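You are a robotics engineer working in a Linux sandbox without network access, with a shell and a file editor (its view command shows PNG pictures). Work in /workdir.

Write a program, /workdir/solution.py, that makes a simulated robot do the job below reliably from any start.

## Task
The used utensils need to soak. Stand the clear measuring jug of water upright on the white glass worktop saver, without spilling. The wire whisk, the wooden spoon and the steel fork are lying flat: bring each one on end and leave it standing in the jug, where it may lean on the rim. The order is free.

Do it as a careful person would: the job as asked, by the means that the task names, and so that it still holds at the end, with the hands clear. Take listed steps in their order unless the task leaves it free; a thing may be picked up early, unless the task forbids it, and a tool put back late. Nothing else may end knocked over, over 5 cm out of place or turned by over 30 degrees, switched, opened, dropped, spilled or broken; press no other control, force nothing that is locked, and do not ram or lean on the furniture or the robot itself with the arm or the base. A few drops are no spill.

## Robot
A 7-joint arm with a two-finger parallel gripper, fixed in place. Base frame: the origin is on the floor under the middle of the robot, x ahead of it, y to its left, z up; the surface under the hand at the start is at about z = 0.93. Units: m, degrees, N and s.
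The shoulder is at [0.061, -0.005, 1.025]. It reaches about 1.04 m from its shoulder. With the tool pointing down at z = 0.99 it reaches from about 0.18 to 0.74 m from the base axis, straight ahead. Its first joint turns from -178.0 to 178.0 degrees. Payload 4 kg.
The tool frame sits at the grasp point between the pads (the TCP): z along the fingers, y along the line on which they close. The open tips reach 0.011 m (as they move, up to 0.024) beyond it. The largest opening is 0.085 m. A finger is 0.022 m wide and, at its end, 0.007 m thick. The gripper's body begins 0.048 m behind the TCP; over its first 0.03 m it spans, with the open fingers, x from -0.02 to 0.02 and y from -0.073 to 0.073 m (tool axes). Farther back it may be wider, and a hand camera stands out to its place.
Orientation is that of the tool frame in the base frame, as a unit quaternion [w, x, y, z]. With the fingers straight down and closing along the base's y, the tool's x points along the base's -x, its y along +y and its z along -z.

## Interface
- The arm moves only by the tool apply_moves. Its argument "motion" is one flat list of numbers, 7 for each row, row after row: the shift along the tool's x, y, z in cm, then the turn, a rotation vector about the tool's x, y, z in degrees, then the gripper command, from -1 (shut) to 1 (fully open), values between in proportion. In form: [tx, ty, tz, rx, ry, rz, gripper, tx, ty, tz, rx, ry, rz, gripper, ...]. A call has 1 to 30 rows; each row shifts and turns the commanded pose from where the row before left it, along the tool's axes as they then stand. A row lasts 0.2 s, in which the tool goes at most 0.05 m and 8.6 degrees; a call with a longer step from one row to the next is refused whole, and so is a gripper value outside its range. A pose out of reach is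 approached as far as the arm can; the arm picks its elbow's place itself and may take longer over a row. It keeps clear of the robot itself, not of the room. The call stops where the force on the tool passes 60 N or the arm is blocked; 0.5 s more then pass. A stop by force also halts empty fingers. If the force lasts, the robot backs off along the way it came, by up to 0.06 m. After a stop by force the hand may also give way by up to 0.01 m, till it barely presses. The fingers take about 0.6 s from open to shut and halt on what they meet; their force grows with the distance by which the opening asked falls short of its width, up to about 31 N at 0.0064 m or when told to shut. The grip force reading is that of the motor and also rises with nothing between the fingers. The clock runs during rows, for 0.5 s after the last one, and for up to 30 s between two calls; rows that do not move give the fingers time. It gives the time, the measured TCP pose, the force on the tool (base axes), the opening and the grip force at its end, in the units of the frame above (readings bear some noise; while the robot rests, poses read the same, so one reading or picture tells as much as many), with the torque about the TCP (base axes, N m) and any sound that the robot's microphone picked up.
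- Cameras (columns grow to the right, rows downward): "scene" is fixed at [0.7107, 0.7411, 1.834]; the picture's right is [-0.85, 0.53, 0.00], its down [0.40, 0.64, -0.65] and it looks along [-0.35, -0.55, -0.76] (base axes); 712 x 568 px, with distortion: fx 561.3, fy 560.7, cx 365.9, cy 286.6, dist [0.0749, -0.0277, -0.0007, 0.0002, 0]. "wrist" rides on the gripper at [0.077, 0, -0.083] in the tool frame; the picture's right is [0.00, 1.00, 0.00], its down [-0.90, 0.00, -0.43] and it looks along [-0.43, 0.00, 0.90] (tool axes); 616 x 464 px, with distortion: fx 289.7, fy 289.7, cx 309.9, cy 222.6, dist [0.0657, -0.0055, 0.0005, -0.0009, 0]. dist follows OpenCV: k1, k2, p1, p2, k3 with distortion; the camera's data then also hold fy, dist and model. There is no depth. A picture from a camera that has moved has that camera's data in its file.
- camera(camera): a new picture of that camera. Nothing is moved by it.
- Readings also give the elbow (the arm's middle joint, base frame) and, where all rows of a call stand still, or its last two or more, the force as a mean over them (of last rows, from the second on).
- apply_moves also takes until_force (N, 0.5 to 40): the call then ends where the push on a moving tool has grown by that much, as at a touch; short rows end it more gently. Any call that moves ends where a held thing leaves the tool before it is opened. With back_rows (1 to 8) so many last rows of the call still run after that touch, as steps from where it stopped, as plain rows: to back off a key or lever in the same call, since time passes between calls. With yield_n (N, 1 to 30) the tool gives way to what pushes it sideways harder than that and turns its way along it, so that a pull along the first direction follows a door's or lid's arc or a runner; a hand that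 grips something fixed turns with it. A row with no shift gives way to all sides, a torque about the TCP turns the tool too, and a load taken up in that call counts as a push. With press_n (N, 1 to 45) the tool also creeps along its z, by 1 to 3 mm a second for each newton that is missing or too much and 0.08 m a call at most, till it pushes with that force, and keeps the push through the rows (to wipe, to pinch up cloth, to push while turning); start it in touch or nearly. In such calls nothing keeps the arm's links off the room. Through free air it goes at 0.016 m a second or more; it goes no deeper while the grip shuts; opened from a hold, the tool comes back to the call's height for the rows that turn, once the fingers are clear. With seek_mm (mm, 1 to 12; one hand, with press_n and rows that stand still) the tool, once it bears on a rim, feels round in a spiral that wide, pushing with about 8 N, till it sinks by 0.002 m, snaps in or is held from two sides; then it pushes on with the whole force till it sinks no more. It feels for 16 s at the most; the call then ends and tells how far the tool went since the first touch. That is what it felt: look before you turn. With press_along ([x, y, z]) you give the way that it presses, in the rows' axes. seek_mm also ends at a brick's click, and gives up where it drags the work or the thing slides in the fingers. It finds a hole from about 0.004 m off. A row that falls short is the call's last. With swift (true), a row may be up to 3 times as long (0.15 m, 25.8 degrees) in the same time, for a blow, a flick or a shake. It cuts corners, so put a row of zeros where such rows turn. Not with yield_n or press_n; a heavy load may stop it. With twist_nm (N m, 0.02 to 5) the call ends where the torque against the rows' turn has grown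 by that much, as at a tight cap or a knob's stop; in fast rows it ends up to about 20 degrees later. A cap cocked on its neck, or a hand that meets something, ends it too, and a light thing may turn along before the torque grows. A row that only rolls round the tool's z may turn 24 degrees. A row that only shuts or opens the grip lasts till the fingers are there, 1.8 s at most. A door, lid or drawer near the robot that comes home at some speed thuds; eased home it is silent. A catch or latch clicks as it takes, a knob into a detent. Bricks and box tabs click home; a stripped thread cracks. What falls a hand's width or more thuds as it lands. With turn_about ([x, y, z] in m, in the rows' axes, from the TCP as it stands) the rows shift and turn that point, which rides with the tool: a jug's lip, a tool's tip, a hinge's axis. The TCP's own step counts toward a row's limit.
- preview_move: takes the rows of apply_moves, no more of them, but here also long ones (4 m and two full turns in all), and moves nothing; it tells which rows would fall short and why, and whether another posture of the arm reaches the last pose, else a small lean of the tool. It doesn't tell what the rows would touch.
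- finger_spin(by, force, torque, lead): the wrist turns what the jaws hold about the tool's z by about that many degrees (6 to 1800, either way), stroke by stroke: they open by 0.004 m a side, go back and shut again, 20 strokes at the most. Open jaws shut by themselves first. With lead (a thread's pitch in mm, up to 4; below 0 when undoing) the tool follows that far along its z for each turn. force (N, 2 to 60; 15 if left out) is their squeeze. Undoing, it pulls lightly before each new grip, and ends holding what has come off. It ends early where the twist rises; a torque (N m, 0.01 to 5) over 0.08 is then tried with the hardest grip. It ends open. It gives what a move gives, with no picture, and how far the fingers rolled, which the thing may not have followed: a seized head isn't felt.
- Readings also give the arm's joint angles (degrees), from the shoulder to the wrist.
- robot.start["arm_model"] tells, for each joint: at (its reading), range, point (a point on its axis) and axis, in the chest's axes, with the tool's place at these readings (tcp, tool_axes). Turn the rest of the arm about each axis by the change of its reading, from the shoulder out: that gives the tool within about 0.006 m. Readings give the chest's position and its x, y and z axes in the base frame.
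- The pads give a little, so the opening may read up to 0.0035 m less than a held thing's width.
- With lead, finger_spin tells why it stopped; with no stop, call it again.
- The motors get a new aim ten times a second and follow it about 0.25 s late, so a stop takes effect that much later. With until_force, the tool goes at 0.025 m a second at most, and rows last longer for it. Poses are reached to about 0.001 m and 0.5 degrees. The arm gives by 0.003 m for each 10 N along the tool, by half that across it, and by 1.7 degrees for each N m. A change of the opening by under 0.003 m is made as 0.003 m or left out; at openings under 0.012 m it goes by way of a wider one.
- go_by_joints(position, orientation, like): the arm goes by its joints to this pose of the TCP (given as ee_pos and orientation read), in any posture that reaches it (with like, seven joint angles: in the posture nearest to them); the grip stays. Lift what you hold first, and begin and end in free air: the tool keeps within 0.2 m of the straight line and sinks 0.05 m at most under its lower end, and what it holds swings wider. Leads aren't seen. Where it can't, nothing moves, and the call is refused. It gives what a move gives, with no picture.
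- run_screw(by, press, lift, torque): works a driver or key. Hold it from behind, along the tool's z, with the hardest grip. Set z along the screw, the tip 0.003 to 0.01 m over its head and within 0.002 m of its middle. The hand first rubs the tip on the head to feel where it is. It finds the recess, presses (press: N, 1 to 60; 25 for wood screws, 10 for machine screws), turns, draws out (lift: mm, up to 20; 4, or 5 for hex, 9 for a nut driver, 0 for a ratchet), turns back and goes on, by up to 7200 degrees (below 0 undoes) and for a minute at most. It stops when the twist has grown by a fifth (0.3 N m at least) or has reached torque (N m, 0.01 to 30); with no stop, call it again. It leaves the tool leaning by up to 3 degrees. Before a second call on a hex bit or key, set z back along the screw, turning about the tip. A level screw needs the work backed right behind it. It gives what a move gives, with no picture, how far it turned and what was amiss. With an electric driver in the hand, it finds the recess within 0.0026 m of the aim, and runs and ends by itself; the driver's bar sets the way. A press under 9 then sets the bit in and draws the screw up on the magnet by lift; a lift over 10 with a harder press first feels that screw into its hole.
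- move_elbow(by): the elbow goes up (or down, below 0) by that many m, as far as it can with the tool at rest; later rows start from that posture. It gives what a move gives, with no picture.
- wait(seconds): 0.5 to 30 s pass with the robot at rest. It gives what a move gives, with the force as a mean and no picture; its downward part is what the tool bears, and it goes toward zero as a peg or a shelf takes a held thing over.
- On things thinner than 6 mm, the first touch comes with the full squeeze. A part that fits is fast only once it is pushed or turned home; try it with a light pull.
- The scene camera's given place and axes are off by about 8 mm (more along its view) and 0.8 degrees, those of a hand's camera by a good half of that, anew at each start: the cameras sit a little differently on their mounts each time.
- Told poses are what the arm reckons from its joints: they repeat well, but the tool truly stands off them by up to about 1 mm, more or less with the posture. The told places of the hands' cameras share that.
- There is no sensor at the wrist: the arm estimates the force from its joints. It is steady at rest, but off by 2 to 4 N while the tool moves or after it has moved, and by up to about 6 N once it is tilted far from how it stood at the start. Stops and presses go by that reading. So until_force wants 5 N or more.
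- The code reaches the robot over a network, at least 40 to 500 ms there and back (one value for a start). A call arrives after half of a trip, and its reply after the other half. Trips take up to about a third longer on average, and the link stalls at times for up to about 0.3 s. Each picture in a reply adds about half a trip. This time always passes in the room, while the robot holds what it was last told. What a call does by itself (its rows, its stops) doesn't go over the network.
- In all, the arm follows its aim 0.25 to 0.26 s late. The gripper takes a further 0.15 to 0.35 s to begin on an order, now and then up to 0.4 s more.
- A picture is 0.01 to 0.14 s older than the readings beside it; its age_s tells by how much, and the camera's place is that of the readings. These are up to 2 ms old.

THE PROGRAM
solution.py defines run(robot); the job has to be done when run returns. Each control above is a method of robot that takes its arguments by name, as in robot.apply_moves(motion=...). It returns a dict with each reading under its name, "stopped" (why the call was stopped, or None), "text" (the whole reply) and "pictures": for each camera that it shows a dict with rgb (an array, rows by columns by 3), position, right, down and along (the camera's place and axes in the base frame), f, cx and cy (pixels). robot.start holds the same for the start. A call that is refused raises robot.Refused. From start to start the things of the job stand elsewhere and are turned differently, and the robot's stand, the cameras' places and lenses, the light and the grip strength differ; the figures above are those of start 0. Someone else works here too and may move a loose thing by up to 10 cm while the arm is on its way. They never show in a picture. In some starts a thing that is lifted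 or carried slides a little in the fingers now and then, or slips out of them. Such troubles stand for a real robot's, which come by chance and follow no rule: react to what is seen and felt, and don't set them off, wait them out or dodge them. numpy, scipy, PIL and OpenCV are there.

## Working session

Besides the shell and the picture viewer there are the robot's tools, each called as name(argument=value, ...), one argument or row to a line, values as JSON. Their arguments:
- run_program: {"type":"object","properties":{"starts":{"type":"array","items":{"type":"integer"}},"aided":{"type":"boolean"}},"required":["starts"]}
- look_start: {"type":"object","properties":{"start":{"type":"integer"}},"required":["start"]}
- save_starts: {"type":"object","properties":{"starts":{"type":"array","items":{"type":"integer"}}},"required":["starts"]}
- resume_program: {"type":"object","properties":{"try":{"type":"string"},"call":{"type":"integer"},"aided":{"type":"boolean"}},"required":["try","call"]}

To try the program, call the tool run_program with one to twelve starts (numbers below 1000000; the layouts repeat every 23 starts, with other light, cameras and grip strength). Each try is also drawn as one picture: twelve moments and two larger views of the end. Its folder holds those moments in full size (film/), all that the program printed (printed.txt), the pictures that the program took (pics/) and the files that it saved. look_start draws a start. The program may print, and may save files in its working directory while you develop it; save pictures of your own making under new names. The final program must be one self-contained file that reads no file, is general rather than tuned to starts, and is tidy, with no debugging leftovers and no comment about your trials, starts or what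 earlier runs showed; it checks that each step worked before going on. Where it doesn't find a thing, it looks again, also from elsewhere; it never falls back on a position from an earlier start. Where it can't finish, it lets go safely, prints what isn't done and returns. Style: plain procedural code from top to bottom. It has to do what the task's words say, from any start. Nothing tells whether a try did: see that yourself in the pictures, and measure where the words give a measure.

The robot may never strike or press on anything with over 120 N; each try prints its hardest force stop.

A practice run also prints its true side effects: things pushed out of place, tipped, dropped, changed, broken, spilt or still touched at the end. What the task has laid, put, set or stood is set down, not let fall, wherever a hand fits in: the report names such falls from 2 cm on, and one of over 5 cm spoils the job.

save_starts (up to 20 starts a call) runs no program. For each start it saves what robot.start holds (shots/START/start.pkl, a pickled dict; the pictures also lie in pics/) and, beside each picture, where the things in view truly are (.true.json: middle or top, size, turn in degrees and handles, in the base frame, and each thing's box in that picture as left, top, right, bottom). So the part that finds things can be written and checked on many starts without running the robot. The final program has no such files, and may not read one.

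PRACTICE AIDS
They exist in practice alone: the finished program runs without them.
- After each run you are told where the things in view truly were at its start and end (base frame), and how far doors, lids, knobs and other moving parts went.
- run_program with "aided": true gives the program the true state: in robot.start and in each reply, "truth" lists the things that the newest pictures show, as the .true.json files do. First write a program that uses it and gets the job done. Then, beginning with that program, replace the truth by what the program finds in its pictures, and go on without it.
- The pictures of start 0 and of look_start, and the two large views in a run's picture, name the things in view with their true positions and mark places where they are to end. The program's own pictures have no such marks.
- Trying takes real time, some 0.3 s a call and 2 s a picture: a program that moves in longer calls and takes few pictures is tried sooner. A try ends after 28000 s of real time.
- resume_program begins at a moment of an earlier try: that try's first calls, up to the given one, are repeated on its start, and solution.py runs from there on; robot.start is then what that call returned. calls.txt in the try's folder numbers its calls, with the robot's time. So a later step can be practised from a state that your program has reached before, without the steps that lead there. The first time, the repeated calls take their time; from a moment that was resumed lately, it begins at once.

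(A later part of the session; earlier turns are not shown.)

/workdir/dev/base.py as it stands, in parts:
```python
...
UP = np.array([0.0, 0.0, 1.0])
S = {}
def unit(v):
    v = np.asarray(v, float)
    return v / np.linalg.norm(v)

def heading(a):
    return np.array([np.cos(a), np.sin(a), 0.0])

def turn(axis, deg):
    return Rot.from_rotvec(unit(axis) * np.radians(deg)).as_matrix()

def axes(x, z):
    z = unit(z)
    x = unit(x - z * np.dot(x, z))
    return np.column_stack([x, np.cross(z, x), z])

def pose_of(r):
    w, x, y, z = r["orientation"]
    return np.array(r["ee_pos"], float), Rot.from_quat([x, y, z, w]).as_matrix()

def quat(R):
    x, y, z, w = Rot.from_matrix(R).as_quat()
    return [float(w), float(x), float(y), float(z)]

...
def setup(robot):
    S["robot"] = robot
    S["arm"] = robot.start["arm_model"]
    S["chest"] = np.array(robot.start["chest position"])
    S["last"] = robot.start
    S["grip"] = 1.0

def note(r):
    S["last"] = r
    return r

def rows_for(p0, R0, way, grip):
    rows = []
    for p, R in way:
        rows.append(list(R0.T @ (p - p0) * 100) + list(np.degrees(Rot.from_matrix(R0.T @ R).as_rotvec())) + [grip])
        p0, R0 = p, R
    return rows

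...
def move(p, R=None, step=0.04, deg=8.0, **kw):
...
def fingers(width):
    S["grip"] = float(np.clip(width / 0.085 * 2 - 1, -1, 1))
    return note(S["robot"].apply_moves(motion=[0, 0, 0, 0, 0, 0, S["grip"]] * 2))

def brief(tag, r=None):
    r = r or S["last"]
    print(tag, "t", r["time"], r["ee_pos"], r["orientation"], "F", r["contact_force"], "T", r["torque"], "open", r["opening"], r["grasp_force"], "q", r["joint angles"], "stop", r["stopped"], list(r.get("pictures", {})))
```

View /workdir/dev/v.png

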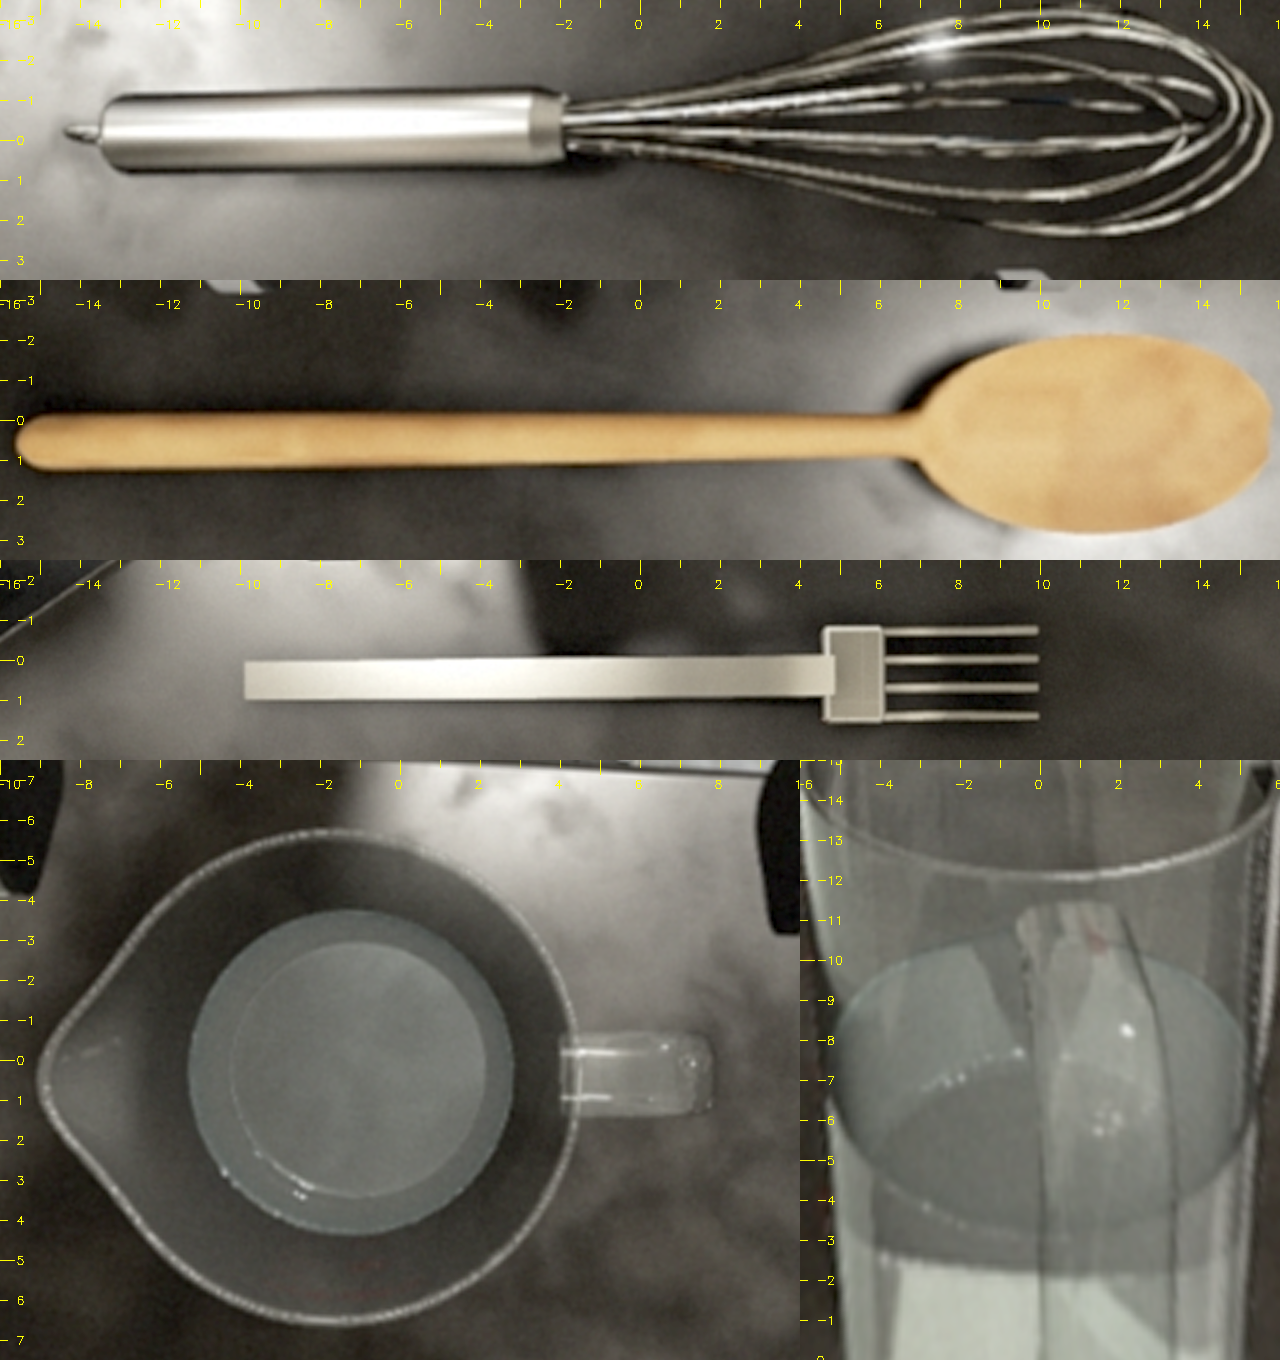

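```bash
cd /workdir
cat > dev/e2.py <<'E'

TOP = 0.93
def truth():
    out = {}
    for c in ("scene",):
        r = S["robot"].camera(camera=c)
        for t in r["truth"]: out[t["name"]] = t
    return out

def show(tag, names=None):
    T = truth()
    for n, t in T.items():
        if "size" in t and (names is None or n in names):
            print("   ", tag, n, t["centre"], t["size"], "yaw", t["yaw"], "tilt", t["tilt"], t["foot_top_z"], t.get("handles"))
    return T

def wrap(a):
    return (a + np.pi) % (2 * np.pi) - np.pi

def azim(p):
    return np.arctan2(p[1], p[0] - 0.06)

def follow(way, **kw):
    p0, R0 = pose_of(S["last"])
    rows = rows_for(p0, R0, way, S["grip"])
    for i in range(0, len(rows), 30):
        r = note(S["robot"].apply_moves(motion=[float(v) for row in rows[i:i + 30] for v in row], **kw))
        if r["stopped"]:
            break
    return r

def swing(p1, R1, step=0.04, deg=8.0, **kw):
    # polar path; yaw relative to the azimuth never passes 180
    p0, R0 = pose_of(S["last"])
    p1 = np.array(p1, float)
    a0, a1 = azim(p0), azim(p1)
    def split(R, a):
        # R = tilt * yaw * down
        z = R[:, 2]
        ax = np.cross(-UP, z)
        ang = np.arctan2(np.linalg.norm(ax), -z[2])
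        tv = unit(ax) * ang if ang > 1e-6 else np.zeros(3)
        x = Rot.from_rotvec(-tv).apply(R[:, 0])
        return Rot.from_rotvec(-a * UP).apply(tv), wrap(np.arctan2(x[1], x[0]) - a)
    t0, y0 = split(R0, a0); t1, y1 = split(R1, a1)
    if abs(y0) > 2.5:
        j7 = np.radians(S["last"]["joint angles"][6])
        if y0 * j7 > 0: y0 -= np.sign(y0) * 2 * np.pi
    sh = np.array([0.06, 0, 0])
    r0, r1 = np.hypot(*(p0 - sh)[:2]), np.hypot(*(p1 - sh)[:2])
    def at(s):
        a = a0 + (a1 - a0) * s
        p = sh + heading(a) * (r0 + (r1 - r0) * s) + UP * (p0[2] + (p1[2] - p0[2]) * s)
        R = Rot.from_rotvec(a * UP).as_matrix() @ Rot.from_rotvec(t0 + (t1 - t0) * s).as_matrix() @ axes(heading(y0 + (y1 - y0) * s), -UP)
        return p, R
    fine = [at(s) for s in np.linspace(0, 1, 21)]
    need = max(max(np.linalg.norm(b[0] - a[0]) / step, np.degrees(Rot.from_matrix(a[1].T @ b[1]).magnitude()) / deg) for a, b in zip(fine, fine[1:]))
    n = int(np.ceil(need * 20)) or 1
    return follow([at(s) for s in np.arange(1, n + 1) / n], **kw)

def do_jug(T):
    t = T["measuring jug"]
    hy = np.radians(t["yaw"])
    c = np.array(t["centre"]) - 0.0145 * heading(hy); c[2] = TOP
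    az = azim(c)
    phi = min((hy + np.pi / 2, hy - np.pi / 2), key=lambda a: abs(wrap(a - az - np.pi)))
    rad = heading(phi)
    z = -UP * np.cos(0.1) - rad * np.sin(0.1)
    x = np.cross(UP, rad)
    if x @ heading(az) < 0: x = -x
    R = axes(x, z)
    g = c + rad * 0.0575 + UP * 0.145 + z * 0.012
    fingers(0.045)
    swing(g - z * 0.06, R); brief("above")
    S["robot"].camera(camera="wrist")
    move(g, R, step=0.015); brief("at")
    fingers(0); brief("shut")
    S["robot"].camera(camera="wrist")
    move(g + UP * 0.025, R, step=0.005); brief("lifted"); note(S["robot"].wait(seconds=0.5)); brief("w")
    S["robot"].camera(camera="wrist")
    show("lifted", ["measuring jug"])
    goal = np.array(T["glass worktop saver"]["centre"]); goal[2] = TOP
    e = heading(azim(goal))
    goal -= e * max(0, np.hypot(goal[0] - 0.06, goal[1]) - 0.69)
    Q = Rot.from_rotvec(UP * wrap(azim(goal) + np.pi - phi)).as_matrix()
    g2, R2 = goal + Q @ (g - c), Q @ R
    swing(g2 + UP * 0.025, R2, step=0.015, deg=4); brief("over")
    show("over", ["measuring jug"])
    move(g2 + UP * 0.003, R2, step=0.002, until_force=7); brief("down")
    fingers(0.04); brief("open")
    move(g2 - R2[:, 2] * 0.06 + UP * 0.007 - e * 0.0, R2, step=0.015); brief("out")
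    move(g2 - R2[:, 2] * 0.06 + UP * 0.04 - e * 0.15, R2); brief("out")
    show("placed", ["measuring jug"])
    return goal + UP * 0.007

SPEC = {"fork": (-0.073, 0.095, 0.003), "wooden spoon": (-0.085, 0.15, 0.007), "whisk": (-0.085, 0.1445, 0.012)}

def do_tool(T, name, jug, head, lean_dir, foot, lean):
    t = T[name]
    u = heading(np.radians(t["yaw"]))
    at, tip, h = SPEC[name]
    g = np.array(t["centre"]) + u * at; g[2] = TOP + 0.024
    R = axes(-u, -UP)
    fingers(0.04)
    swing([g[0], g[1], 1.08], R); brief("above " + name)
    S["robot"].camera(camera="wrist")
    move(g + UP * 0.006, R, step=0.02); brief("near")
    move(g - UP * 0.008, R, step=0.001, until_force=6); brief("touch")
    p, _ = pose_of(S["last"])
    move(g + UP * 0.001, R); brief("back")
    fingers(0); brief("shut")
    S["robot"].camera(camera="wrist")
    move([g[0], g[1], 1.06], R, step=0.02); brief("lift")
    show("lifted", [name])
    S["robot"].camera(camera="wrist")
    L = tip - at
    a = azim(jug) + 0.7
    sh = np.array([0.06, 0, 0])
    swing(sh + heading(a) * 0.46 + UP * 1.08, axes(heading(a), -UP)); brief("stage")
    swing(sh + heading(a) * 0.58 + UP * (1.11 + L), axes(UP, heading(a))); brief("upright")
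    S["robot"].camera(camera="wrist")
    show("upright", [name])
    e = heading(azim(jug) + np.radians(head))
    d = heading(azim(jug) + np.radians(lean_dir))
    tip_t = np.array([-L, 0, 0.025 - h])
    R0 = axes(UP, e)
    ft = jug + d * foot
    swing(ft + UP * 0.175 - R0 @ tip_t - e * 0.08, R0); brief("pre")
    move(ft + UP * 0.175 - R0 @ tip_t, R0); brief("over")
    R1 = turn(np.cross(UP, d), lean) @ R0
    p1 = ft + UP * 0.02 - R1 @ tip_t
    move(p1, R1, step=0.012); brief("in")
    show("in", [name])
    move(p1 - UP * 0.022, R1, step=0.001, until_force=5); brief("bottom")
    print("tip z", (pose_of(S["last"])[0] + pose_of(S["last"])[1] @ tip_t - jug))
    show("bottom", [name])
    p, R = pose_of(S["last"])
    move(p + UP * 0.002, R)
    fingers(0.04); brief("open")
    S["robot"].camera(camera="wrist")
    move(p - R[:, 2] * 0.07, R, step=0.015); brief("away")
    show("released")
    move(p - R[:, 2] * 0.07 + UP * 0.08 - e * 0.05, R)
    p, R = pose_of(S["last"])
    swing(sh + heading(azim(jug)) * 0.5 + UP * 1.25, axes(UP, heading(azim(jug)) - UP * 0.6)); brief("look")
    S["robot"].camera(camera="wrist")
    swing(sh + heading(a) * 0.46 + UP * 1.15, axes(heading(a), -UP)); brief("stage")
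    show("later")

def run(robot):
    setup(robot)
    T = {t["name"]: t for t in robot.start["truth"]}
    note(robot.go_by_joints(position=[0.40, 0.0, 1.22], orientation=quat(axes([1, 0, 0], [0.3, 0, -1])), like=[0, 0, 0, 70, 0, 90, 0]))
    brief("joints")
    jug = do_jug(T)
    do_tool(T, "fork", jug, 25, 35, 0.018, 13)
    do_tool(T, "wooden spoon", jug, -25, -50, 0.018, 12)
    do_tool(T, "whisk", jug, 0, 180, 0.008, 14)
    robot.wait(seconds=20)
    show("end")
E
cat dev/base.py dev/e2.py > solution.py
```

```text
(no output)
```

run_program(
  starts=[4],
  aided=true,
)

```text
start 4: the program ran to its end; ended at 478 s after 174 calls; force stops 0; side effects: none; picture: runs/004_start4/film.png
truly, at the start (base frame, m): measuring jug middle [0.443, -0.074, 1.002], turned 93.0 degrees; glass worktop saver middle [0.768, -0.225, 0.933], turned -179.0 degrees; whisk middle [0.598, 0.175, 0.957], turned 14.0 degrees; wooden spoon middle [0.496, 0.326, 0.938], turned -164.0 degrees; fork middle [0.416, 0.497, 0.935], turned 55.0 degrees
truly, at the end (base frame, m): measuring jug middle [0.724, -0.195, 1.009], turned 74.0 degrees; glass worktop saver middle [0.768, -0.225, 0.933], turned -179.0 degrees; whisk middle [0.581, 0.209, 0.957], turned 6.0 degrees; wooden spoon middle [0.496, 0.326, 0.938], turned -164.0 degrees; fork middle [0.59, -0.075, 0.94], turned -12.0 degrees
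truly, parts that move: lower microwave door turns from 0 (shut) to 100 (open) degrees: 0 at the start, 0 to 0 on the way, 0 at the end; blind slat turns from -2 (shut) to 62 (open) degrees: 0 at the start, 0 to 0 on the way, 0 at the end; blind slat turns from -2 (shut) to 62 (open) degrees: 0 at the start, 0 to 0 on the way, 0 at the end; blind slat turns from -2 (shut) to 62 (open) degrees: 0 at the start, 0 to 0 on the way, 0 at the end; upper microwave door turns from 0 (shut) to 100 (open) degrees: 0 at the start, 0 to 0 on the way, 0 at the end; blind slat turns from -2 (shut) to 62 (open) degrees: 0 at the start, 0 to 0 on the way, 0 at the end; blind slat turns from -2 (shut) to 62 (open) degrees: 0 at the start, 0 to 0 on the way, 0 at the end; blind slat turns from -2 (shut) to 62 (open) degrees: 0 at the start, 0 to 0 on the way, 0 at the end
t 0 [0.93, 0.983] [[0.502, 0.198, 0.944]]
open t 448.4 [0.6583, -0.0738, 1.1902] [0.105, 0.599, 0.164, 0.777] F [-0.4, 0.2, 4.6] T [0.2, 0.84, -0.3] open 0.0396 0.0 q [-9.2, 26.3, 15.2, 128.9, -152.2, 83.8, -175.2] stop None []
away t 450.0 [0.5909, -0.0827, 1.1717] [0.106, 0.6, 0.163, 0.776] F [0.4, -0.1, 4.5] T [0.14, 0.71, -0.01] open 0.0396 0.2 q [-21.3, 25.4, 8.5, 139.9, -145.7, 92.9, -168.7] stop None []
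    released measuring jug [0.724, -0.195, 1.009] [0.173, 0.12, 0.145] yaw 74.0 tilt 0 [0.937, 1.082] [[0.747, -0.118, 1.017]]
    released glass worktop saver [0.768, -0.225, 0.933] [0.3, 0.43, 0.007] yaw -179.0 tilt 0 [0.93, 0.937] None
    released whisk [0.581, 0.209, 0.957] [0.289, 0.056, 0.053] yaw 6.0 tilt 0 [0.93, 0.983] [[0.502, 0.198, 0.944]]
    released wooden spoon [0.496, 0.326, 0.938] [0.299, 0.048, 0.016] yaw -164.0 tilt 0 [0.93, 0.946] [[0.553, 0.342, 0.936]]
    released fork [0.59, -0.075, 0.94] [0.19, 0.024, 0.011] yaw -12.0 tilt 177 [0.93, 0.951] None
look t 456.5 [0.5383, -0.1433, 1.2496] [0.068, 0.846, -0.083, 0.522] F [0.9, 1.0, 1.9] T [-0.07, 0.34, -0.21] open 0.0396 0.0 q [-162.0, 13.4, -146.4, 110.1, -174.9, -17.6, -175.6] stop None []
stage t 457.5 [0.5439, -0.0998, 1.2359] [0.037, 0.885, -0.044, 0.462] F [-0.2, 1.3, 2.6] T [-0.17, 0.33, -0.2] open 0.0396 0.1 q [-152.9, 11.4, -142.3, 104.0, -176.2, -29.9, -174.4] stop None []
    later measuring jug [0.724, -0.195, 1.009] [0.173, 0.12, 0.145] yaw 74.0 tilt 0 [0.937, 1.082] [[0.747, -0.118, 1.017]]
    later glass worktop saver [0.768, -0.225, 0.933] [0.3, 0.43, 0.007] yaw -179.0 tilt 0 [0.93, 0.937] None
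    later whisk [0.581, 0.209, 0.957] [0.289, 0.056, 0.053] yaw 6.0 tilt 0 [0.93, 0.983] [[0.502, 0.198, 0.944]]
    later wooden spoon [0.496, 0.326, 0.938] [0.299, 0.048, 0.016] yaw -164.0 tilt 0 [0.93, 0.946] [[0.553, 0.342, 0.936]]
    later fork [0.59, -0.075, 0.94] [0.19, 0.024, 0.011] yaw -12.0 tilt 177 [0.93, 0.951] None
    end measuring jug [0.724, -0.195, 1.009] [0.173, 0.12, 0.145] yaw 74.0 tilt 0 [0.937, 1.082] [[0.747, -0.118, 1.017]]
    end glass worktop saver [0.768, -0.225, 0.933] [0.3, 0.43, 0.007] yaw -179.0 tilt 0 [0.93, 0.937] None
    end whisk [0.581, 0.209, 0.957] [0.289, 0.056, 0.053] yaw 6.0 tilt 0 [0.93, 0.983] [[0.502, 0.198, 0.944]]
    end wooden spoon [0.496, 0.326, 0.938] [0.299, 0.048, 0.016] yaw -164.0 tilt 0 [0.93, 0.946] [[0.553, 0.342, 0.936]]
    end fork [0.59, -0.075, 0.94] [0.19, 0.024, 0.011] yaw -12.0 tilt 177 [0.93, 0.951] None
```

```bash
cd /workdir; cat > dev/short.py <<'E'
import sys,re
for l in open(sys.argv[1]):
    l=re.sub(r' \[[-\d., ]+\] F',' F',l) if ' F [' in l else l
    if 'worktop saver' in l or 'microwave' in l: continue
    l=re.sub(r'T \[[^]]*\] ','',l); l=l.replace('stop None []','')
    l=re.sub(r'\[0.(173|19|289|299), [^]]*\] ','',l)
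    print(l.rstrip()[:220])
E
python3 dev/short.py runs/004_start4/printed.txt | head -90
```

```text
joints t 7.0 [0.4002, -0.0001, 1.2198] F [-0.4, 0.4, 1.2] open 0.0852 0.1 q [-6.2, -7.5, -4.6, 83.8, -1.1, 86.8, 1.6]
above t 11.4 [0.3807, -0.0922, 1.1228] F [1.0, 0.3, 0.3] open 0.0451 0.0 q [-17.7, -1.1, 0.4, 93.7, -2.0, 82.3, -69.1]
at t 13.1 [0.3876, -0.0906, 1.0637] F [0.6, 0.1, 0.3] open 0.0451 0.0 q [-17.4, 0.7, 0.2, 102.9, -2.2, 71.0, -68.9]
shut t 14.6 [0.3874, -0.0906, 1.0636] F [0.1, -0.1, 0.9] open 0.0053 33.1 q [-17.2, 1.1, 0.1, 102.5, -1.8, 71.6, -69.3]
lifted t 16.3 [0.3872, -0.0916, 1.0877] F [-0.8, 0.1, -6.0] open 0.0053 33.6 q [-17.5, -0.3, 0.4, 99.4, -2.3, 75.2, -68.6]
w t 17.4 [0.3871, -0.0915, 1.0875] F [-0.9, 0.3, -5.7] open 0.0053 33.4 q [-17.5, -0.2, 0.4, 99.4, -2.3, 75.2, -68.7]
    lifted measuring jug [0.444, -0.074, 1.028] yaw 95.0 tilt 2 [0.954, 1.102] [[0.437, 0.006, 1.035]]
over t 22.9 [0.6642, -0.1923, 1.0907] F [-0.2, 0.9, -6.5] open 0.0053 33.9 q [-16.8, 44.6, 4.3, 31.6, -3.6, 97.8, -88.4]
    over measuring jug [0.724, -0.195, 1.031] yaw 74.0 tilt 2 [0.957, 1.106] [[0.745, -0.118, 1.039]]
down t 26.4 [0.664, -0.1918, 1.0703] F [-0.6, 0.0, -3.4] open 0.0053 33.2 q [-16.3, 43.6, 4.5, 37.4, -3.3, 93.1, -88.4] stop stopped in row 13: the force on the tool changed by as much as was asked; the commanded pose no
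open t 28.6 [0.664, -0.1918, 1.0696] F [0.8, 2.0, 1.2] open 0.04 0.0 q [-16.2, 44.2, 4.7, 36.4, -3.3, 93.9, -88.9]
out t 30.1 [0.6585, -0.1908, 1.1294] F [1.2, 0.7, 1.4] open 0.04 0.1 q [-16.9, 47.5, 5.1, 18.3, -4.0, 108.6, -88.8]
out t 31.8 [0.5147, -0.1445, 1.1623] F [0.4, -0.9, 1.5] open 0.04 0.0 q [-14.8, 18.4, 5.1, 63.2, -2.1, 92.4, -88.1]
    placed measuring jug [0.724, -0.195, 1.009] yaw 74.0 tilt 0 [0.937, 1.082] [[0.747, -0.118, 1.017]]
above fork t 37.2 [0.3738, 0.4373, 1.0801] F [0.9, -0.2, -0.2] open 0.04 0.0 q [59.6, 32.2, 11.2, 56.5, -6.0, 91.9, -175.2]
near t 39.2 [0.3751, 0.4363, 0.9596] F [-0.4, -0.1, 0.6] open 0.04 0.1 q [63.3, 35.2, 16.5, 74.3, -10.0, 72.0, -171.5]
touch t 42.1 [0.3744, 0.4368, 0.9528] F [-0.8, 0.0, 2.6] open 0.04 0.1 q [63.4, 35.5, 16.5, 75.0, -10.0, 71.0, -171.5] stop stopped in row 11: the force on the tool changed by as much as was asked; the commanded pose now
back t 42.9 [0.3744, 0.4369, 0.9548] F [-1.0, 0.7, 1.4] open 0.04 0.1 q [63.4, 35.4, 16.5, 74.8, -10.0, 71.3, -171.6]
shut t 44.4 [0.3743, 0.4369, 0.9548] F [-0.7, 0.6, 1.4] open 0.0092 34.5 q [63.7, 35.2, 16.7, 75.3, -9.7, 70.7, -171.8]
lift t 46.3 [0.3744, 0.4364, 1.0594] F [-0.3, 0.3, -0.2] open 0.0089 35.3 q [62.9, 32.5, 17.5, 60.4, -9.3, 88.5, -172.8]
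    lifted fork [0.416, 0.497, 1.039] yaw 55.0 tilt 1 [1.033, 1.046] None
stage t 48.9 [0.4129, 0.382, 1.0634] F [-1.9, 0.5, 0.9] open 0.0089 34.5 q [80.8, 59.5, 108.8, 65.9, -67.0, 117.4, -175.5]
upright t 49.6 [0.4148, 0.3792, 1.0641] F [-0.8, 0.1, -0.5] open 0.0089 34.6 q [80.8, 59.9, 110.1, 66.9, -67.8, 117.6, -175.4]
    upright fork [0.488, 0.389, 1.045] yaw 8.0 tilt 1 [1.039, 1.051] None
pre t 50.6 [0.4212, 0.3733, 1.066] F [-0.2, 0.6, -0.2] open 0.0089 35.3 q [80.0, 59.9, 111.3, 68.3, -69.1, 117.7, -175.5]
over t 52.4 [0.4875, 0.2363, 1.1147] F [0.3, 0.3, 0.9] open 0.0089 34.7 q [62.1, 47.7, 109.0, 88.9, -77.1, 117.4, -175.3]
in t 54.5 [0.4995, 0.2157, 1.1132] F [0.1, -0.9, 0.6] open 0.0089 35.0 q [58.1, 47.2, 107.7, 91.6, -79.1, 117.5, -175.6]
    in fork [0.567, 0.194, 1.086] yaw -26.0 tilt 36 [1.06, 1.112] None
bottom t 145.6 [0.5107, 0.0563, 1.2433] F [0.8, -0.7, 1.8] open 0.0089 34.9 q [36.4, 26.2, 98.7, 98.3, -84.7, 116.8, -175.5]
tip z [-0.06901747  0.17875604  0.25926649]
    bottom fork [0.576, 0.026, 1.218] yaw -39.0 tilt 65 [1.184, 1.252] None
open t 148.1 [0.5105, 0.0571, 1.2441] F [0.0, -0.3, 1.9] open 0.04 0.1 q [36.8, 26.1, 98.9, 98.2, -84.7, 116.7, -175.7]
away t 149.9 [0.4757, 0.002, 1.2713] F [0.5, -2.3, 1.8] open 0.04 0.0 q [25.7, 18.0, 89.9, 93.3, -77.3, 117.6, -175.4]
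    released measuring jug [0.724, -0.195, 1.009] yaw 74.0 tilt 0 [0.937, 1.082] [[0.747, -0.118, 1.017]]
    released whisk [0.58, 0.225, 0.944] yaw 24.0 tilt 143 [0.886, 1.002] [[0.508, 0.187, 0.944]]
    released wooden spoon [0.496, 0.326, 0.938] yaw -164.0 tilt 0 [0.93, 0.946] [[0.553, 0.342, 0.936]]
    released fork [0.545, 0.158, 0.935] yaw 17.0 tilt 0 [0.93, 0.941] None
look t 151.5 [0.4758, 0.0014, 1.2699] F [0.1, -2.8, 1.0] open 0.04 0.0 q [26.2, 17.9, 90.4, 93.8, -77.1, 117.1, -175.3]
stage t 152.4 [0.4756, 0.0024, 1.2691] F [0.2, -2.7, 0.7] open 0.04 0.2 q [26.6, 17.9, 90.6, 94.1, -77.0, 116.9, -175.2]
    later measuring jug [0.724, -0.195, 1.009] yaw 74.0 tilt 0 [0.937, 1.082] [[0.747, -0.118, 1.017]]
    later whisk [0.58, 0.225, 0.944] yaw 24.0 tilt 143 [0.886, 1.002] [[0.508, 0.187, 0.944]]
    later wooden spoon [0.496, 0.326, 0.938] yaw -164.0 tilt 0 [0.93, 0.946] [[0.553, 0.342, 0.936]]
    later fork [0.545, 0.158, 0.935] yaw 17.0 tilt 0 [0.93, 0.941] None
above wooden spoon t 154.2 [0.4758, 0.0023, 1.267] F [0.9, -2.8, 1.4] open 0.04 0.1 q [26.4, 18.1, 90.4, 94.0, -76.8, 117.0, -175.4]
near t 155.1 [0.4762, 0.0066, 1.2626] F [0.9, -1.8, 2.0] open 0.04 0.0 q [29.4, 19.3, 94.7, 95.5, -77.5, 117.6, -175.3]
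touch t 257.2 [0.4152, 0.0924, 0.9639] F [0.0, 2.2, 5.6] open 0.0396 0.1 q [46.2, 58.8, 122.5, 144.9, -73.9, 117.2, -175.1]
back t 258.0 [0.4152, 0.0924, 0.9639] F [0.0, 2.0, 5.4] open 0.0396 0.1 q [46.2, 58.8, 122.5, 144.9, -73.9, 117.2, -175.1]
shut t 259.6 [0.4149, 0.0924, 0.963] F [-0.5, 1.2, 2.5] open 0.0 27.8 q [46.1, 58.9, 122.3, 145.0, -74.0, 117.2, -174.9]
lift t 260.4 [0.4149, 0.0924, 0.963] F [-0.5, 1.3, 2.5] open 0.0 28.2 q [46.1, 58.9, 122.3, 145.0, -74.0, 117.2, -174.9]
    lifted wooden spoon [0.496, 0.326, 0.938] yaw -164.0 tilt 0 [0.93, 0.946] [[0.553, 0.342, 0.936]]
stage t 261.4 [0.4149, 0.0924, 0.963] F [-0.6, 1.4, 2.7] open 0.0 27.6 q [46.1, 58.9, 122.3, 145.0, -74.0, 117.2, -174.9]
upright t 262.3 [0.4151, 0.0922, 0.9651] F [-0.8, 1.6, 2.7] open 0.0 28.2 q [46.3, 58.7, 122.8, 144.8, -73.8, 117.2, -175.4]
    upright wooden spoon [0.496, 0.326, 0.938] yaw -164.0 tilt 0 [0.93, 0.946] [[0.553, 0.342, 0.936]]
pre t 263.2 [0.4156, 0.0909, 0.9657] F [-0.9, 0.9, 1.9] open 0.0 28.4 q [46.3, 58.7, 122.9, 144.8, -73.9, 117.2, -175.7]
over t 264.0 [0.4199, 0.0844, 0.972] F [-0.8, 0.7, 0.9] open 0.0 27.9 q [45.1, 57.7, 122.8, 144.8, -74.4, 117.3, -175.4]
in t 265.5 [0.4243, 0.0793, 0.9742] F [0.1, 0.5, 2.4] open 0.0 28.5 q [43.5, 57.2, 121.5, 144.8, -75.3, 117.5, -175.4]
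    in wooden spoon [0.496, 0.326, 0.938] yaw -164.0 tilt 0 [0.93, 0.946] [[0.553, 0.342, 0.936]]
bottom t 350.3 [0.4348, -0.0656, 1.1186] F [2.0, 0.7, 3.1] open 0.0 28.3 q [10.0, 29.3, 101.2, 145.1, -81.2, 117.6, -175.4]
tip z [-0.25062972  0.01055865 -0.01042331]
    bottom wooden spoon [0.496, 0.326, 0.938] yaw -164.0 tilt 0 [0.93, 0.946] [[0.553, 0.342, 0.936]]
open t 353.0 [0.4335, -0.0656, 1.1209] F [0.7, -0.3, 3.6] open 0.04 0.0 q [10.9, 29.0, 102.4, 144.9, -81.0, 117.4, -175.6]
away t 354.7 [0.3715, -0.0904, 1.1317] F [-0.2, -0.8, 4.1] open 0.04 0.0 q [-1.6, 12.9, 94.8, 142.9, -67.8, 107.0, -173.7]
    released measuring jug [0.724, -0.195, 1.009] yaw 74.0 tilt 0 [0.937, 1.082] [[0.747, -0.118, 1.017]]
    released whisk [0.58, 0.225, 0.944] yaw 24.0 tilt 143 [0.886, 1.002] [[0.508, 0.187, 0.944]]
    released wooden spoon [0.496, 0.326, 0.938] yaw -164.0 tilt 0 [0.93, 0.946] [[0.553, 0.342, 0.936]]
    released fork [0.545, 0.158, 0.935] yaw 17.0 tilt 0 [0.93, 0.941] None
look t 356.6 [0.3609, -0.0815, 1.1545] F [-0.5, -0.9, 3.4] open 0.04 0.1 q [9.3, 17.6, 114.4, 141.4, -63.4, 117.3, -175.5]
stage t 357.5 [0.3607, -0.0804, 1.1534] F [-1.3, -1.0, 3.2] open 0.04 0.0 q [9.3, 17.6, 114.4, 141.7, -63.3, 117.2, -175.2]
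    later measuring jug [0.724, -0.195, 1.009] yaw 74.0 tilt 0 [0.937, 1.082] [[0.747, -0.118, 1.017]]
    later whisk [0.58, 0.225, 0.944] yaw 24.0 tilt 143 [0.886, 1.002] [[0.508, 0.187, 0.944]]
    later wooden spoon [0.496, 0.326, 0.938] yaw -164.0 tilt 0 [0.93, 0.946] [[0.553, 0.342, 0.936]]
    later fork [0.545, 0.158, 0.935] yaw 17.0 tilt 0 [0.93, 0.941] None
above whisk t 363.2 [0.5156, 0.1549, 1.0785] F [0.3, 1.2, 1.4] open 0.04 0.1 q [58.9, 46.8, 94.6, 71.8, -48.4, 105.7, -145.1]
near t 365.2 [0.5153, 0.1549, 0.9598] F [0.5, 0.2, 0.4] open 0.04 0.0 q [61.4, 54.1, 90.9, 88.6, -54.4, 91.6, -138.0]
touch t 367.9 [0.5147, 0.1548, 0.9527] F [-0.5, 0.7, 2.1] open 0.04 0.0 q [61.6, 54.6, 90.5, 89.5, -54.8, 90.7, -137.7] stop stopped in row 11: the force on the tool changed by as much as was asked; the commanded pose no
back t 368.7 [0.5158, 0.1548, 0.9547] F [0.0, 0.0, 0.2] open 0.04 0.1 q [61.4, 54.4, 90.5, 89.1, -54.7, 90.9, -137.9]
shut t 370.2 [0.5158, 0.1549, 0.9548] F [1.5, 0.1, 0.9] open 0.0089 35.0 q [61.7, 54.6, 90.7, 88.9, -54.5, 90.9, -138.2]
lift t 372.1 [0.5159, 0.1532, 1.0603] F [0.3, 2.0, 0.2] open 0.0089 34.9 q [59.7, 47.3, 94.0, 75.6, -48.9, 102.6, -143.8]
    lifted whisk [0.581, 0.209, 0.957] yaw 6.0 tilt 0 [0.93, 0.983] [[0.502, 0.198, 0.944]]
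stage t 374.1 [0.5089, 0.1591, 1.0645] F [1.4, 0.3, -0.1] open 0.0089 35.0 q [57.8, 59.2, 113.3, 75.7, -62.7, 117.4, -175.3]
upright t 374.9 [0.5091, 0.1579, 1.0651] F [1.3, 0.1, -0.6] open 0.0089 35.1 q [58.0, 59.1, 113.6, 76.2, -62.7, 117.1, -175.5]
    upright whisk [0.581, 0.209, 0.957] yaw 6.0 tilt 0 [0.93, 0.983] [[0.502, 0.198, 0.944]]
pre t 375.9 [0.509, 0.1558, 1.0658] F [-0.2, 0.5, -0.7] open 0.0089 34.9 q [58.0, 59.6, 115.1, 77.0, -63.4, 117.4, -175.4]
over t 376.6 [0.5107, 0.1511, 1.0686] F [0.5, 1.9, -0.5] open 0.0089 34.5 q [57.5, 58.8, 115.0, 78.1, -64.1, 117.0, -175.3]
in t 378.6 [0.5209, 0.1245, 1.0744] F [-0.5, 0.0, 0.7] open 0.0089 34.7 q [52.9, 56.5, 115.9, 85.8, -70.5, 117.0, -175.8]
    in whisk [0.581, 0.209, 0.957] yaw 6.0 tilt 0 [0.93, 0.983] [[0.502, 0.198, 0.944]]
bottom t 445.9 [0.6585, -0.0735, 1.1879] F [0.0, -0.1, 4.3] open 0.0089 34.5 q [-7.8, 26.7, 17.1, 129.0, -152.4, 84.6, -175.8]
tip z [0.01296335 0.05480392 0.04807353]
    bottom whisk [0.581, 0.209, 0.957] yaw 6.0 tilt 0 [0.93, 0.983] [[0.502, 0.198, 0.944]]
open t 448.4 [0.6583, -0.0738, 1.1902] F [-0.4, 0.2, 4.6] open 0.0396 0.0 q [-9.2, 26.3, 15.2, 128.9, -152.2, 83.8, -175.2]
```

View /workdir/runs/004_start4/film.png

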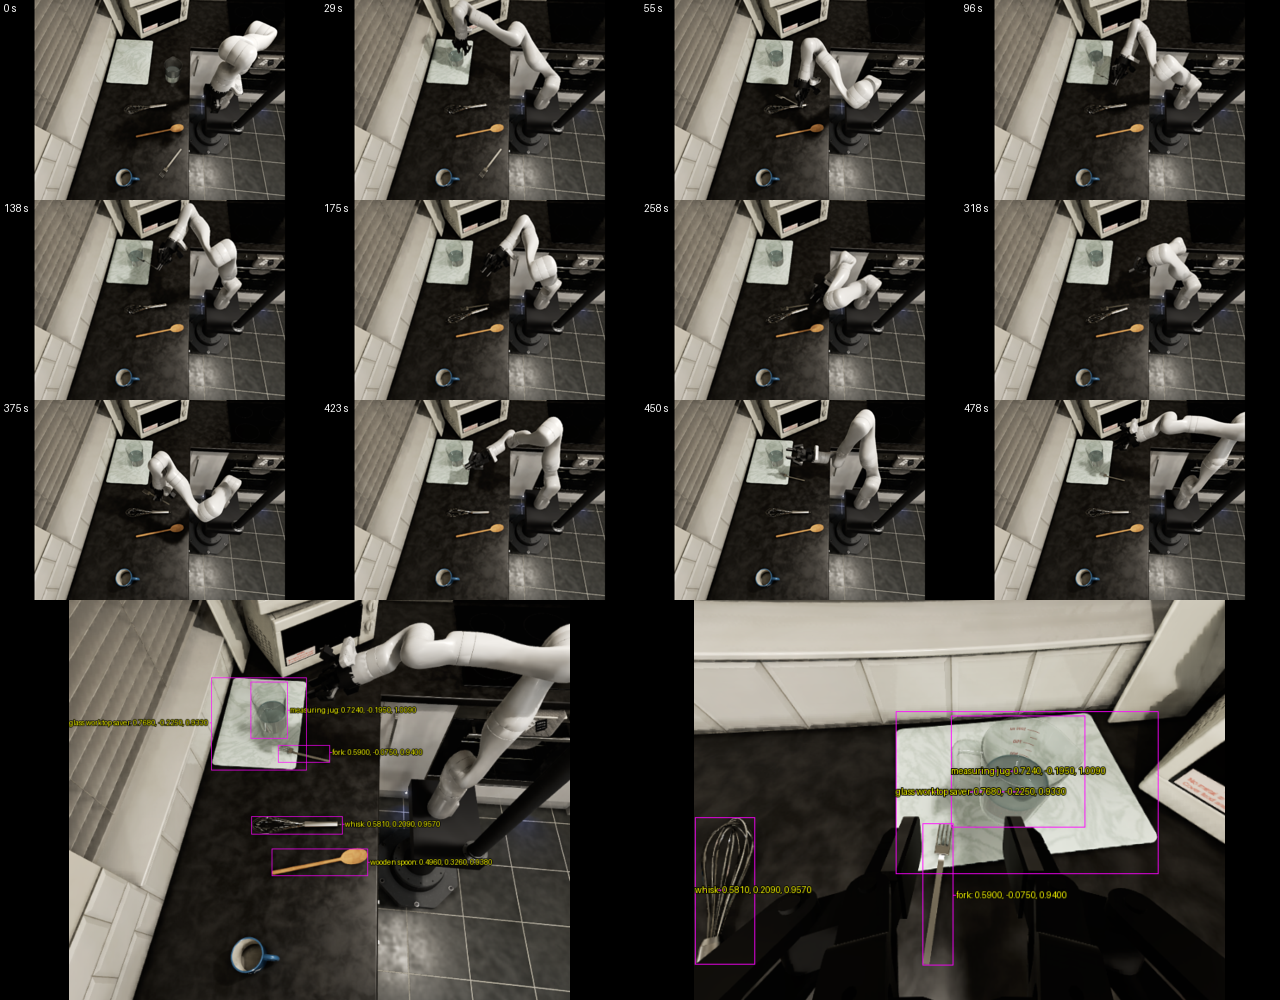

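```bash
cd /workdir; head -24 runs/004_start4/calls.txt | tr '\n' ';'
python3 - <<'E'
s=open('dev/e2.py').read()
s=s.replace("if y0 * j7 > 0:","if y0 * j7 < 0:")
s=s.replace("""            break
    return r

def swing""","""            break
    if not r["stopped"] and np.linalg.norm(pose_of(r)[0] - way[-1][0]) > 0.01:
        print(r["text"]); raise RuntimeError("short")
    return r

def swing""")
s=s[:s.index("def run(robot)")]+'''def run(robot):
    S.update(robot=robot, last=robot.start, grip=0.0)
    print(robot.start.keys())
    T = truth()
    t = T["measuring jug"]
    jug = np.array(t["centre"]) - 0.0145 * heading(np.radians(t["yaw"])); jug[2] = 0.937
    print("jug", jug)
    note(robot.wait(seconds=0.5))
    do_tool(T, "fork", jug, 25, 35, 0.018, 13)
    do_tool(T, "wooden spoon", jug, -25, -50, 0.018, 12)
    do_tool(T, "whisk", jug, 0, 180, 0.008, 14)
    robot.wait(seconds=20)
    show("end")
'''
open('dev/e2.py','w').write(s)
E
cat dev/base.py dev/e2.py > solution.py
```

```text
1 7.0 s go_by_joints;2 8.4 s apply_moves;3 11.4 s apply_moves;4 11.4 s camera;5 13.1 s apply_moves;6 14.6 s apply_moves;7 14.7 s camera;8 16.3 s apply_moves;9 17.4 s wait;10 17.4 s camera;11 17.5 s camera;12 22.9 s apply_moves;13 22.9 s camera;14 26.4 s apply_moves;15 28.6 s apply_moves;16 30.1 s apply_moves;17 31.8 s apply_moves;18 31.9 s camera;19 32.9 s apply_moves;20 37.2 s apply_moves;21 37.2 s camera;22 39.2 s apply_moves;23 42.1 s apply_moves;24 42.9 s apply_moves;
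```

resume_program(
  try="004_start4",
  call=17,
  aided=true,
)

```text
start 4: the program crashed; ended at 87 s after 35 calls; force stops 0; side effects: none; picture: runs/005_start4/film.png
truly, at the start (base frame, m): measuring jug middle [0.443, -0.074, 1.002], turned 93.0 degrees; glass worktop saver middle [0.768, -0.225, 0.933], turned -179.0 degrees; whisk middle [0.598, 0.175, 0.957], turned 14.0 degrees; wooden spoon middle [0.496, 0.326, 0.938], turned -164.0 degrees; fork middle [0.416, 0.497, 0.935], turned 55.0 degrees
truly, at the end (base frame, m): measuring jug middle [0.724, -0.195, 1.009], turned 74.0 degrees; glass worktop saver middle [0.768, -0.225, 0.933], turned -179.0 degrees; whisk middle [0.598, 0.175, 0.957], turned 14.0 degrees; wooden spoon middle [0.496, 0.326, 0.938], turned -164.0 degrees; fork middle [0.76, -0.2, 1.035], turned -169.0 degrees; mug middle [0.631, 0.6, 0.976], turned -180.0 degrees
truly, parts that move: lower microwave door turns from 0 (shut) to 100 (open) degrees: 0 at the start, 0 to 0 on the way, 0 at the end; blind slat turns from -2 (shut) to 62 (open) degrees: 0 at the start, 0 to 0 on the way, 0 at the end; blind slat turns from -2 (shut) to 62 (open) degrees: 0 at the start, 0 to 0 on the way, 0 at the end; blind slat turns from -2 (shut) to 62 (open) degrees: 0 at the start, 0 to 0 on the way, 0 at the end; upper microwave door turns from 0 (shut) to 100 (open) degrees: 0 at the start, 0 to 0 on the way, 0 at the end; blind slat turns from -2 (shut) to 62 (open) degrees: 0 at the start, 0 to 0 on the way, 0 at the end; blind slat turns from -2 (shut) to 62 (open) degrees: 0 at the start, 0 to 0 on the way, 0 at the end; blind slat turns from -2 (shut) to 62 (open) degrees: 0 at the start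, 0 to 0 on the way, 0 at the end
35] [0.19, 0.024, 0.011] yaw -169.0 tilt 76 [0.941, 1.128] None
    released chopping board [0.921, -0.555, 1.096] [0.01, 0.17, 0.335] yaw 180.0 tilt 10 [0.93, 1.262] None
look t 78.8 [0.5359, -0.1516, 1.2499] [0.076, 0.859, -0.132, 0.489] F [0.2, 2.4, 3.6] T [0.14, 0.52, -0.27] open 0.04 0.1 q [-25.9, -10.9, -6.2, 106.3, 174.1, -25.1, -174.4] stop None []
stage t 83.1 [0.4841, 0.1761, 1.1491] [0.003, 0.981, 0.195, -0.001] F [0.8, 0.0, 0.0] T [-0.31, 0.29, 0.16] open 0.04 0.1 q [-124.1, -33.8, -104.1, 60.6, 146.0, -106.8, -151.2] stop None []
    later measuring jug [0.724, -0.195, 1.009] [0.173, 0.12, 0.145] yaw 74.0 tilt 0 [0.937, 1.082] [[0.747, -0.118, 1.017]]
    later glass worktop saver [0.768, -0.225, 0.933] [0.3, 0.43, 0.007] yaw -179.0 tilt 0 [0.93, 0.937] None
    later whisk [0.598, 0.175, 0.957] [0.289, 0.056, 0.053] yaw 14.0 tilt 0 [0.93, 0.983] [[0.521, 0.154, 0.944]]
    later wooden spoon [0.496, 0.326, 0.938] [0.299, 0.048, 0.016] yaw -164.0 tilt 0 [0.93, 0.946] [[0.553, 0.342, 0.936]]
    later fork [0.76, -0.2, 1.035] [0.19, 0.024, 0.011] yaw -169.0 tilt 76 [0.941, 1.128] None
time: 86.8
ee_pos: [0.5681, 0.3273, 1.0867]
orientation: [0.0, 0.989, 0.149, 0.002]
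contact_force: [-0.3, 0.3, 0.2]
torque: [-0.45, 0.26, -0.03]
opening: 0.04
grasp_force: 0.0
joint angles: [-133.3, -55.9, -93.3, 29.8, 111.2, -117.4, -175.5]
elbow: [0.2931, 0.2639, 1.2561]
out of reach, approached as far as the arm can: row 6 (row 6: joint 6, 7 at its end (1 is at the shoulder); short by 0.025 m and 1.0 degrees)
joints allow a turn about the tool's z of: [0.0, -350.0]
chest position: [0.0001, -0.0001, 1.0248]
chest axes: [[1.0, 0.0, 0.0], [0.0, 1.0, 0.0], [0.0, 0.0, 1.0]]
Traceback (most recent call last):
  File "solution.py", line 245, in run
    do_tool(T, "wooden spoon", jug, -25, -50, 0.018, 12)
    ~~~~~~~^^^^^^^^^^^^^^^^^^^^^^^^^^^^^^^^^^^^^^^^^^^^^
  File "solution.py", line 191, in do_tool
    swing([g[0], g[1], 1.08], R); brief("above " + name)
    ~~~~~^^^^^^^^^^^^^^^^^^^^^^^
  File "solution.py", line 145, in swing
    return follow([at(s) for s in np.arange(1, n + 1) / n], **kw)
  File "solution.py", line 115, in follow
    print(r["text"]); raise RuntimeError("short")
                      ^^^^^^^^^^^^^^^^^^^^^^^^^^^
RuntimeError: short
```

```bash
cd /workdir; python3 dev/short.py runs/005_start4/printed.txt | head -32 | grep -v -e 'released' -e later
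```

```text
dict_keys(['stopped', 'text', 'time', 'ee_pos', 'orientation', 'contact_force', 'torque', 'opening', 'grasp_force', 'joint angles', 'elbow', "joints allow a turn about the tool's z of", 'chest position', 'chest axes', 't
jug [ 0.72000326 -0.20893829  0.937     ]
above fork t 38.1 [0.3731, 0.4372, 1.0802] F [0.7, 0.8, 1.8] open 0.04 0.1 q [59.4, 32.1, 10.7, 56.5, -5.8, 91.9, -175.2]
near t 40.3 [0.3745, 0.4368, 0.9589] F [0.0, 0.7, 2.1] open 0.04 0.0 q [64.6, 35.4, 18.8, 74.3, -11.4, 72.3, -170.6]
touch t 43.3 [0.3741, 0.4367, 0.9527] F [-0.7, 0.4, 3.1] open 0.04 0.4 q [64.9, 35.5, 18.9, 75.5, -11.4, 70.6, -170.8] stop stopped in row 12: the force on the tool changed by as much as was asked; the commanded pose now
back t 44.1 [0.374, 0.437, 0.955] F [0.0, 1.0, 2.4] open 0.04 0.0 q [64.8, 35.3, 18.8, 75.3, -11.3, 70.9, -170.4]
shut t 45.5 [0.3741, 0.437, 0.955] F [-1.1, 1.3, 1.8] open 0.0089 34.7 q [64.5, 35.6, 18.7, 74.8, -11.6, 71.5, -170.1]
lift t 47.4 [0.3739, 0.4369, 1.0597] F [-1.0, 1.1, -0.4] open 0.0089 34.9 q [64.3, 32.4, 19.8, 60.7, -10.3, 88.4, -171.9]
    lifted fork [0.415, 0.497, 1.041] yaw 55.0 tilt 0 [1.035, 1.046] None
stage t 51.9 [0.4843, 0.1765, 1.0811] F [0.8, 0.9, -0.4] open 0.0089 35.0 q [18.4, 20.4, -6.3, 75.0, 2.4, 84.4, -2.1]
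upright t 56.1 [0.5963, 0.2235, 1.2793] F [-0.4, -0.8, 2.8] open 0.0089 34.6 q [29.7, 0.4, 7.7, 121.4, 1.4, -31.6, -1.1]
    upright fork [0.614, 0.231, 1.206] yaw -108.0 tilt 90 [1.111, 1.301] None
pre t 60.0 [0.6366, -0.2158, 1.2771] F [0.0, -0.5, 3.7] open 0.0089 34.7 q [-14.4, 14.9, 36.6, 107.2, 65.7, -66.0, -58.2]
over t 61.8 [0.714, -0.2076, 1.2792] F [0.0, -1.4, 2.9] open 0.0089 34.7 q [-11.5, 21.7, 33.4, 97.3, 61.0, -59.5, -60.6]
in t 65.1 [0.7515, -0.1952, 1.1249] F [-0.3, -0.3, 3.0] open 0.0089 35.2 q [-8.4, 32.5, 33.8, 99.2, 60.9, -56.4, -54.4]
    in fork [0.754, -0.197, 1.049] yaw -164.0 tilt 77 [0.955, 1.143] None
bottom t 69.7 [0.7504, -0.1954, 1.1109] F [-2.6, -0.8, 4.9] open 0.0089 34.7 q [-8.7, 33.7, 33.4, 100.5, 58.5, -57.6, -51.1] stop stopped in row 20: the force on the tool changed by as much as was asked; the commanded po
tip z [0.01556055 0.00416202 0.00537708]
    bottom fork [0.753, -0.198, 1.035] yaw -162.0 tilt 77 [0.941, 1.129] None
open t 72.1 [0.751, -0.1954, 1.1131] F [-3.3, -1.0, 3.4] open 0.04 0.1 q [-8.7, 33.6, 33.3, 100.5, 58.3, -57.6, -51.1]
away t 73.9 [0.6834, -0.2039, 1.1258] F [-1.3, 0.7, 2.2] open 0.04 0.1 q [-12.1, 26.6, 34.3, 109.3, 63.5, -61.4, -48.7]
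look t 78.8 [0.5359, -0.1516, 1.2499] F [0.2, 2.4, 3.6] open 0.04 0.1 q [-25.9, -10.9, -6.2, 106.3, 174.1, -25.1, -174.4]
stage t 83.1 [0.4841, 0.1761, 1.1491] F [0.8, 0.0, 0.0] open 0.04 0.1 q [-124.1, -33.8, -104.1, 60.6, 146.0, -106.8, -151.2]
```

```bash
cd /workdir
python3 - <<'E'
s=open('dev/e2.py').read()
a=s.index("    a = azim(jug) + 0.7"); b=s.index("    S[\"robot\"].camera(camera=\"wrist\")\n    show(\"upright\"")
s=s[:a]+'''    a = azim(jug) + 0.55
    sh = np.array([0.06, 0, 0])
    hs = heading(a - np.radians(60))
    swing(sh + heading(a) * 0.50 + UP * 1.08, axes(hs, -UP)); brief("stage")
    swing(sh + heading(a) * 0.55 + UP * (1.11 + L), axes(UP, hs)); brief("upright")
'''+s[b:]
a=s.index("    swing(sh + heading(azim(jug)) * 0.5 + UP * 1.25"); b=s.index('    show("later")')
s=s[:a]+'''    swing(jug - heading(azim(jug) - 0.7) * 0.2 + UP * 0.28, axes(UP, heading(azim(jug) - 0.7) - UP * 0.8)); brief("look")
    S["robot"].camera(camera="wrist")
    swing(sh + heading(a) * 0.46 + UP * 1.15, axes(hs, -UP)); brief("stage")
    note(S["robot"].move_elbow(by=0.2)); brief("elbow")
'''+s[b:]
s=s.replace('jug, 25, 35, 0.018, 13','jug, -20, 0, 0.018, 14').replace('jug, -25, -50, 0.018, 12','jug, -50, -85, 0.018, 12').replace('jug, 0, 180, 0.008, 14','jug, -35, 135, 0.008, 16')
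s=s.replace('''    show("released")''','''    show("released", [name])''').replace('''show("later")''','''show("later", ["whisk", "fork", "wooden spoon", "measuring jug"])''')
open('dev/e2.py','w').write(s)
E
cat dev/base.py dev/e2.py > solution.py
```

```text
(no output)
```

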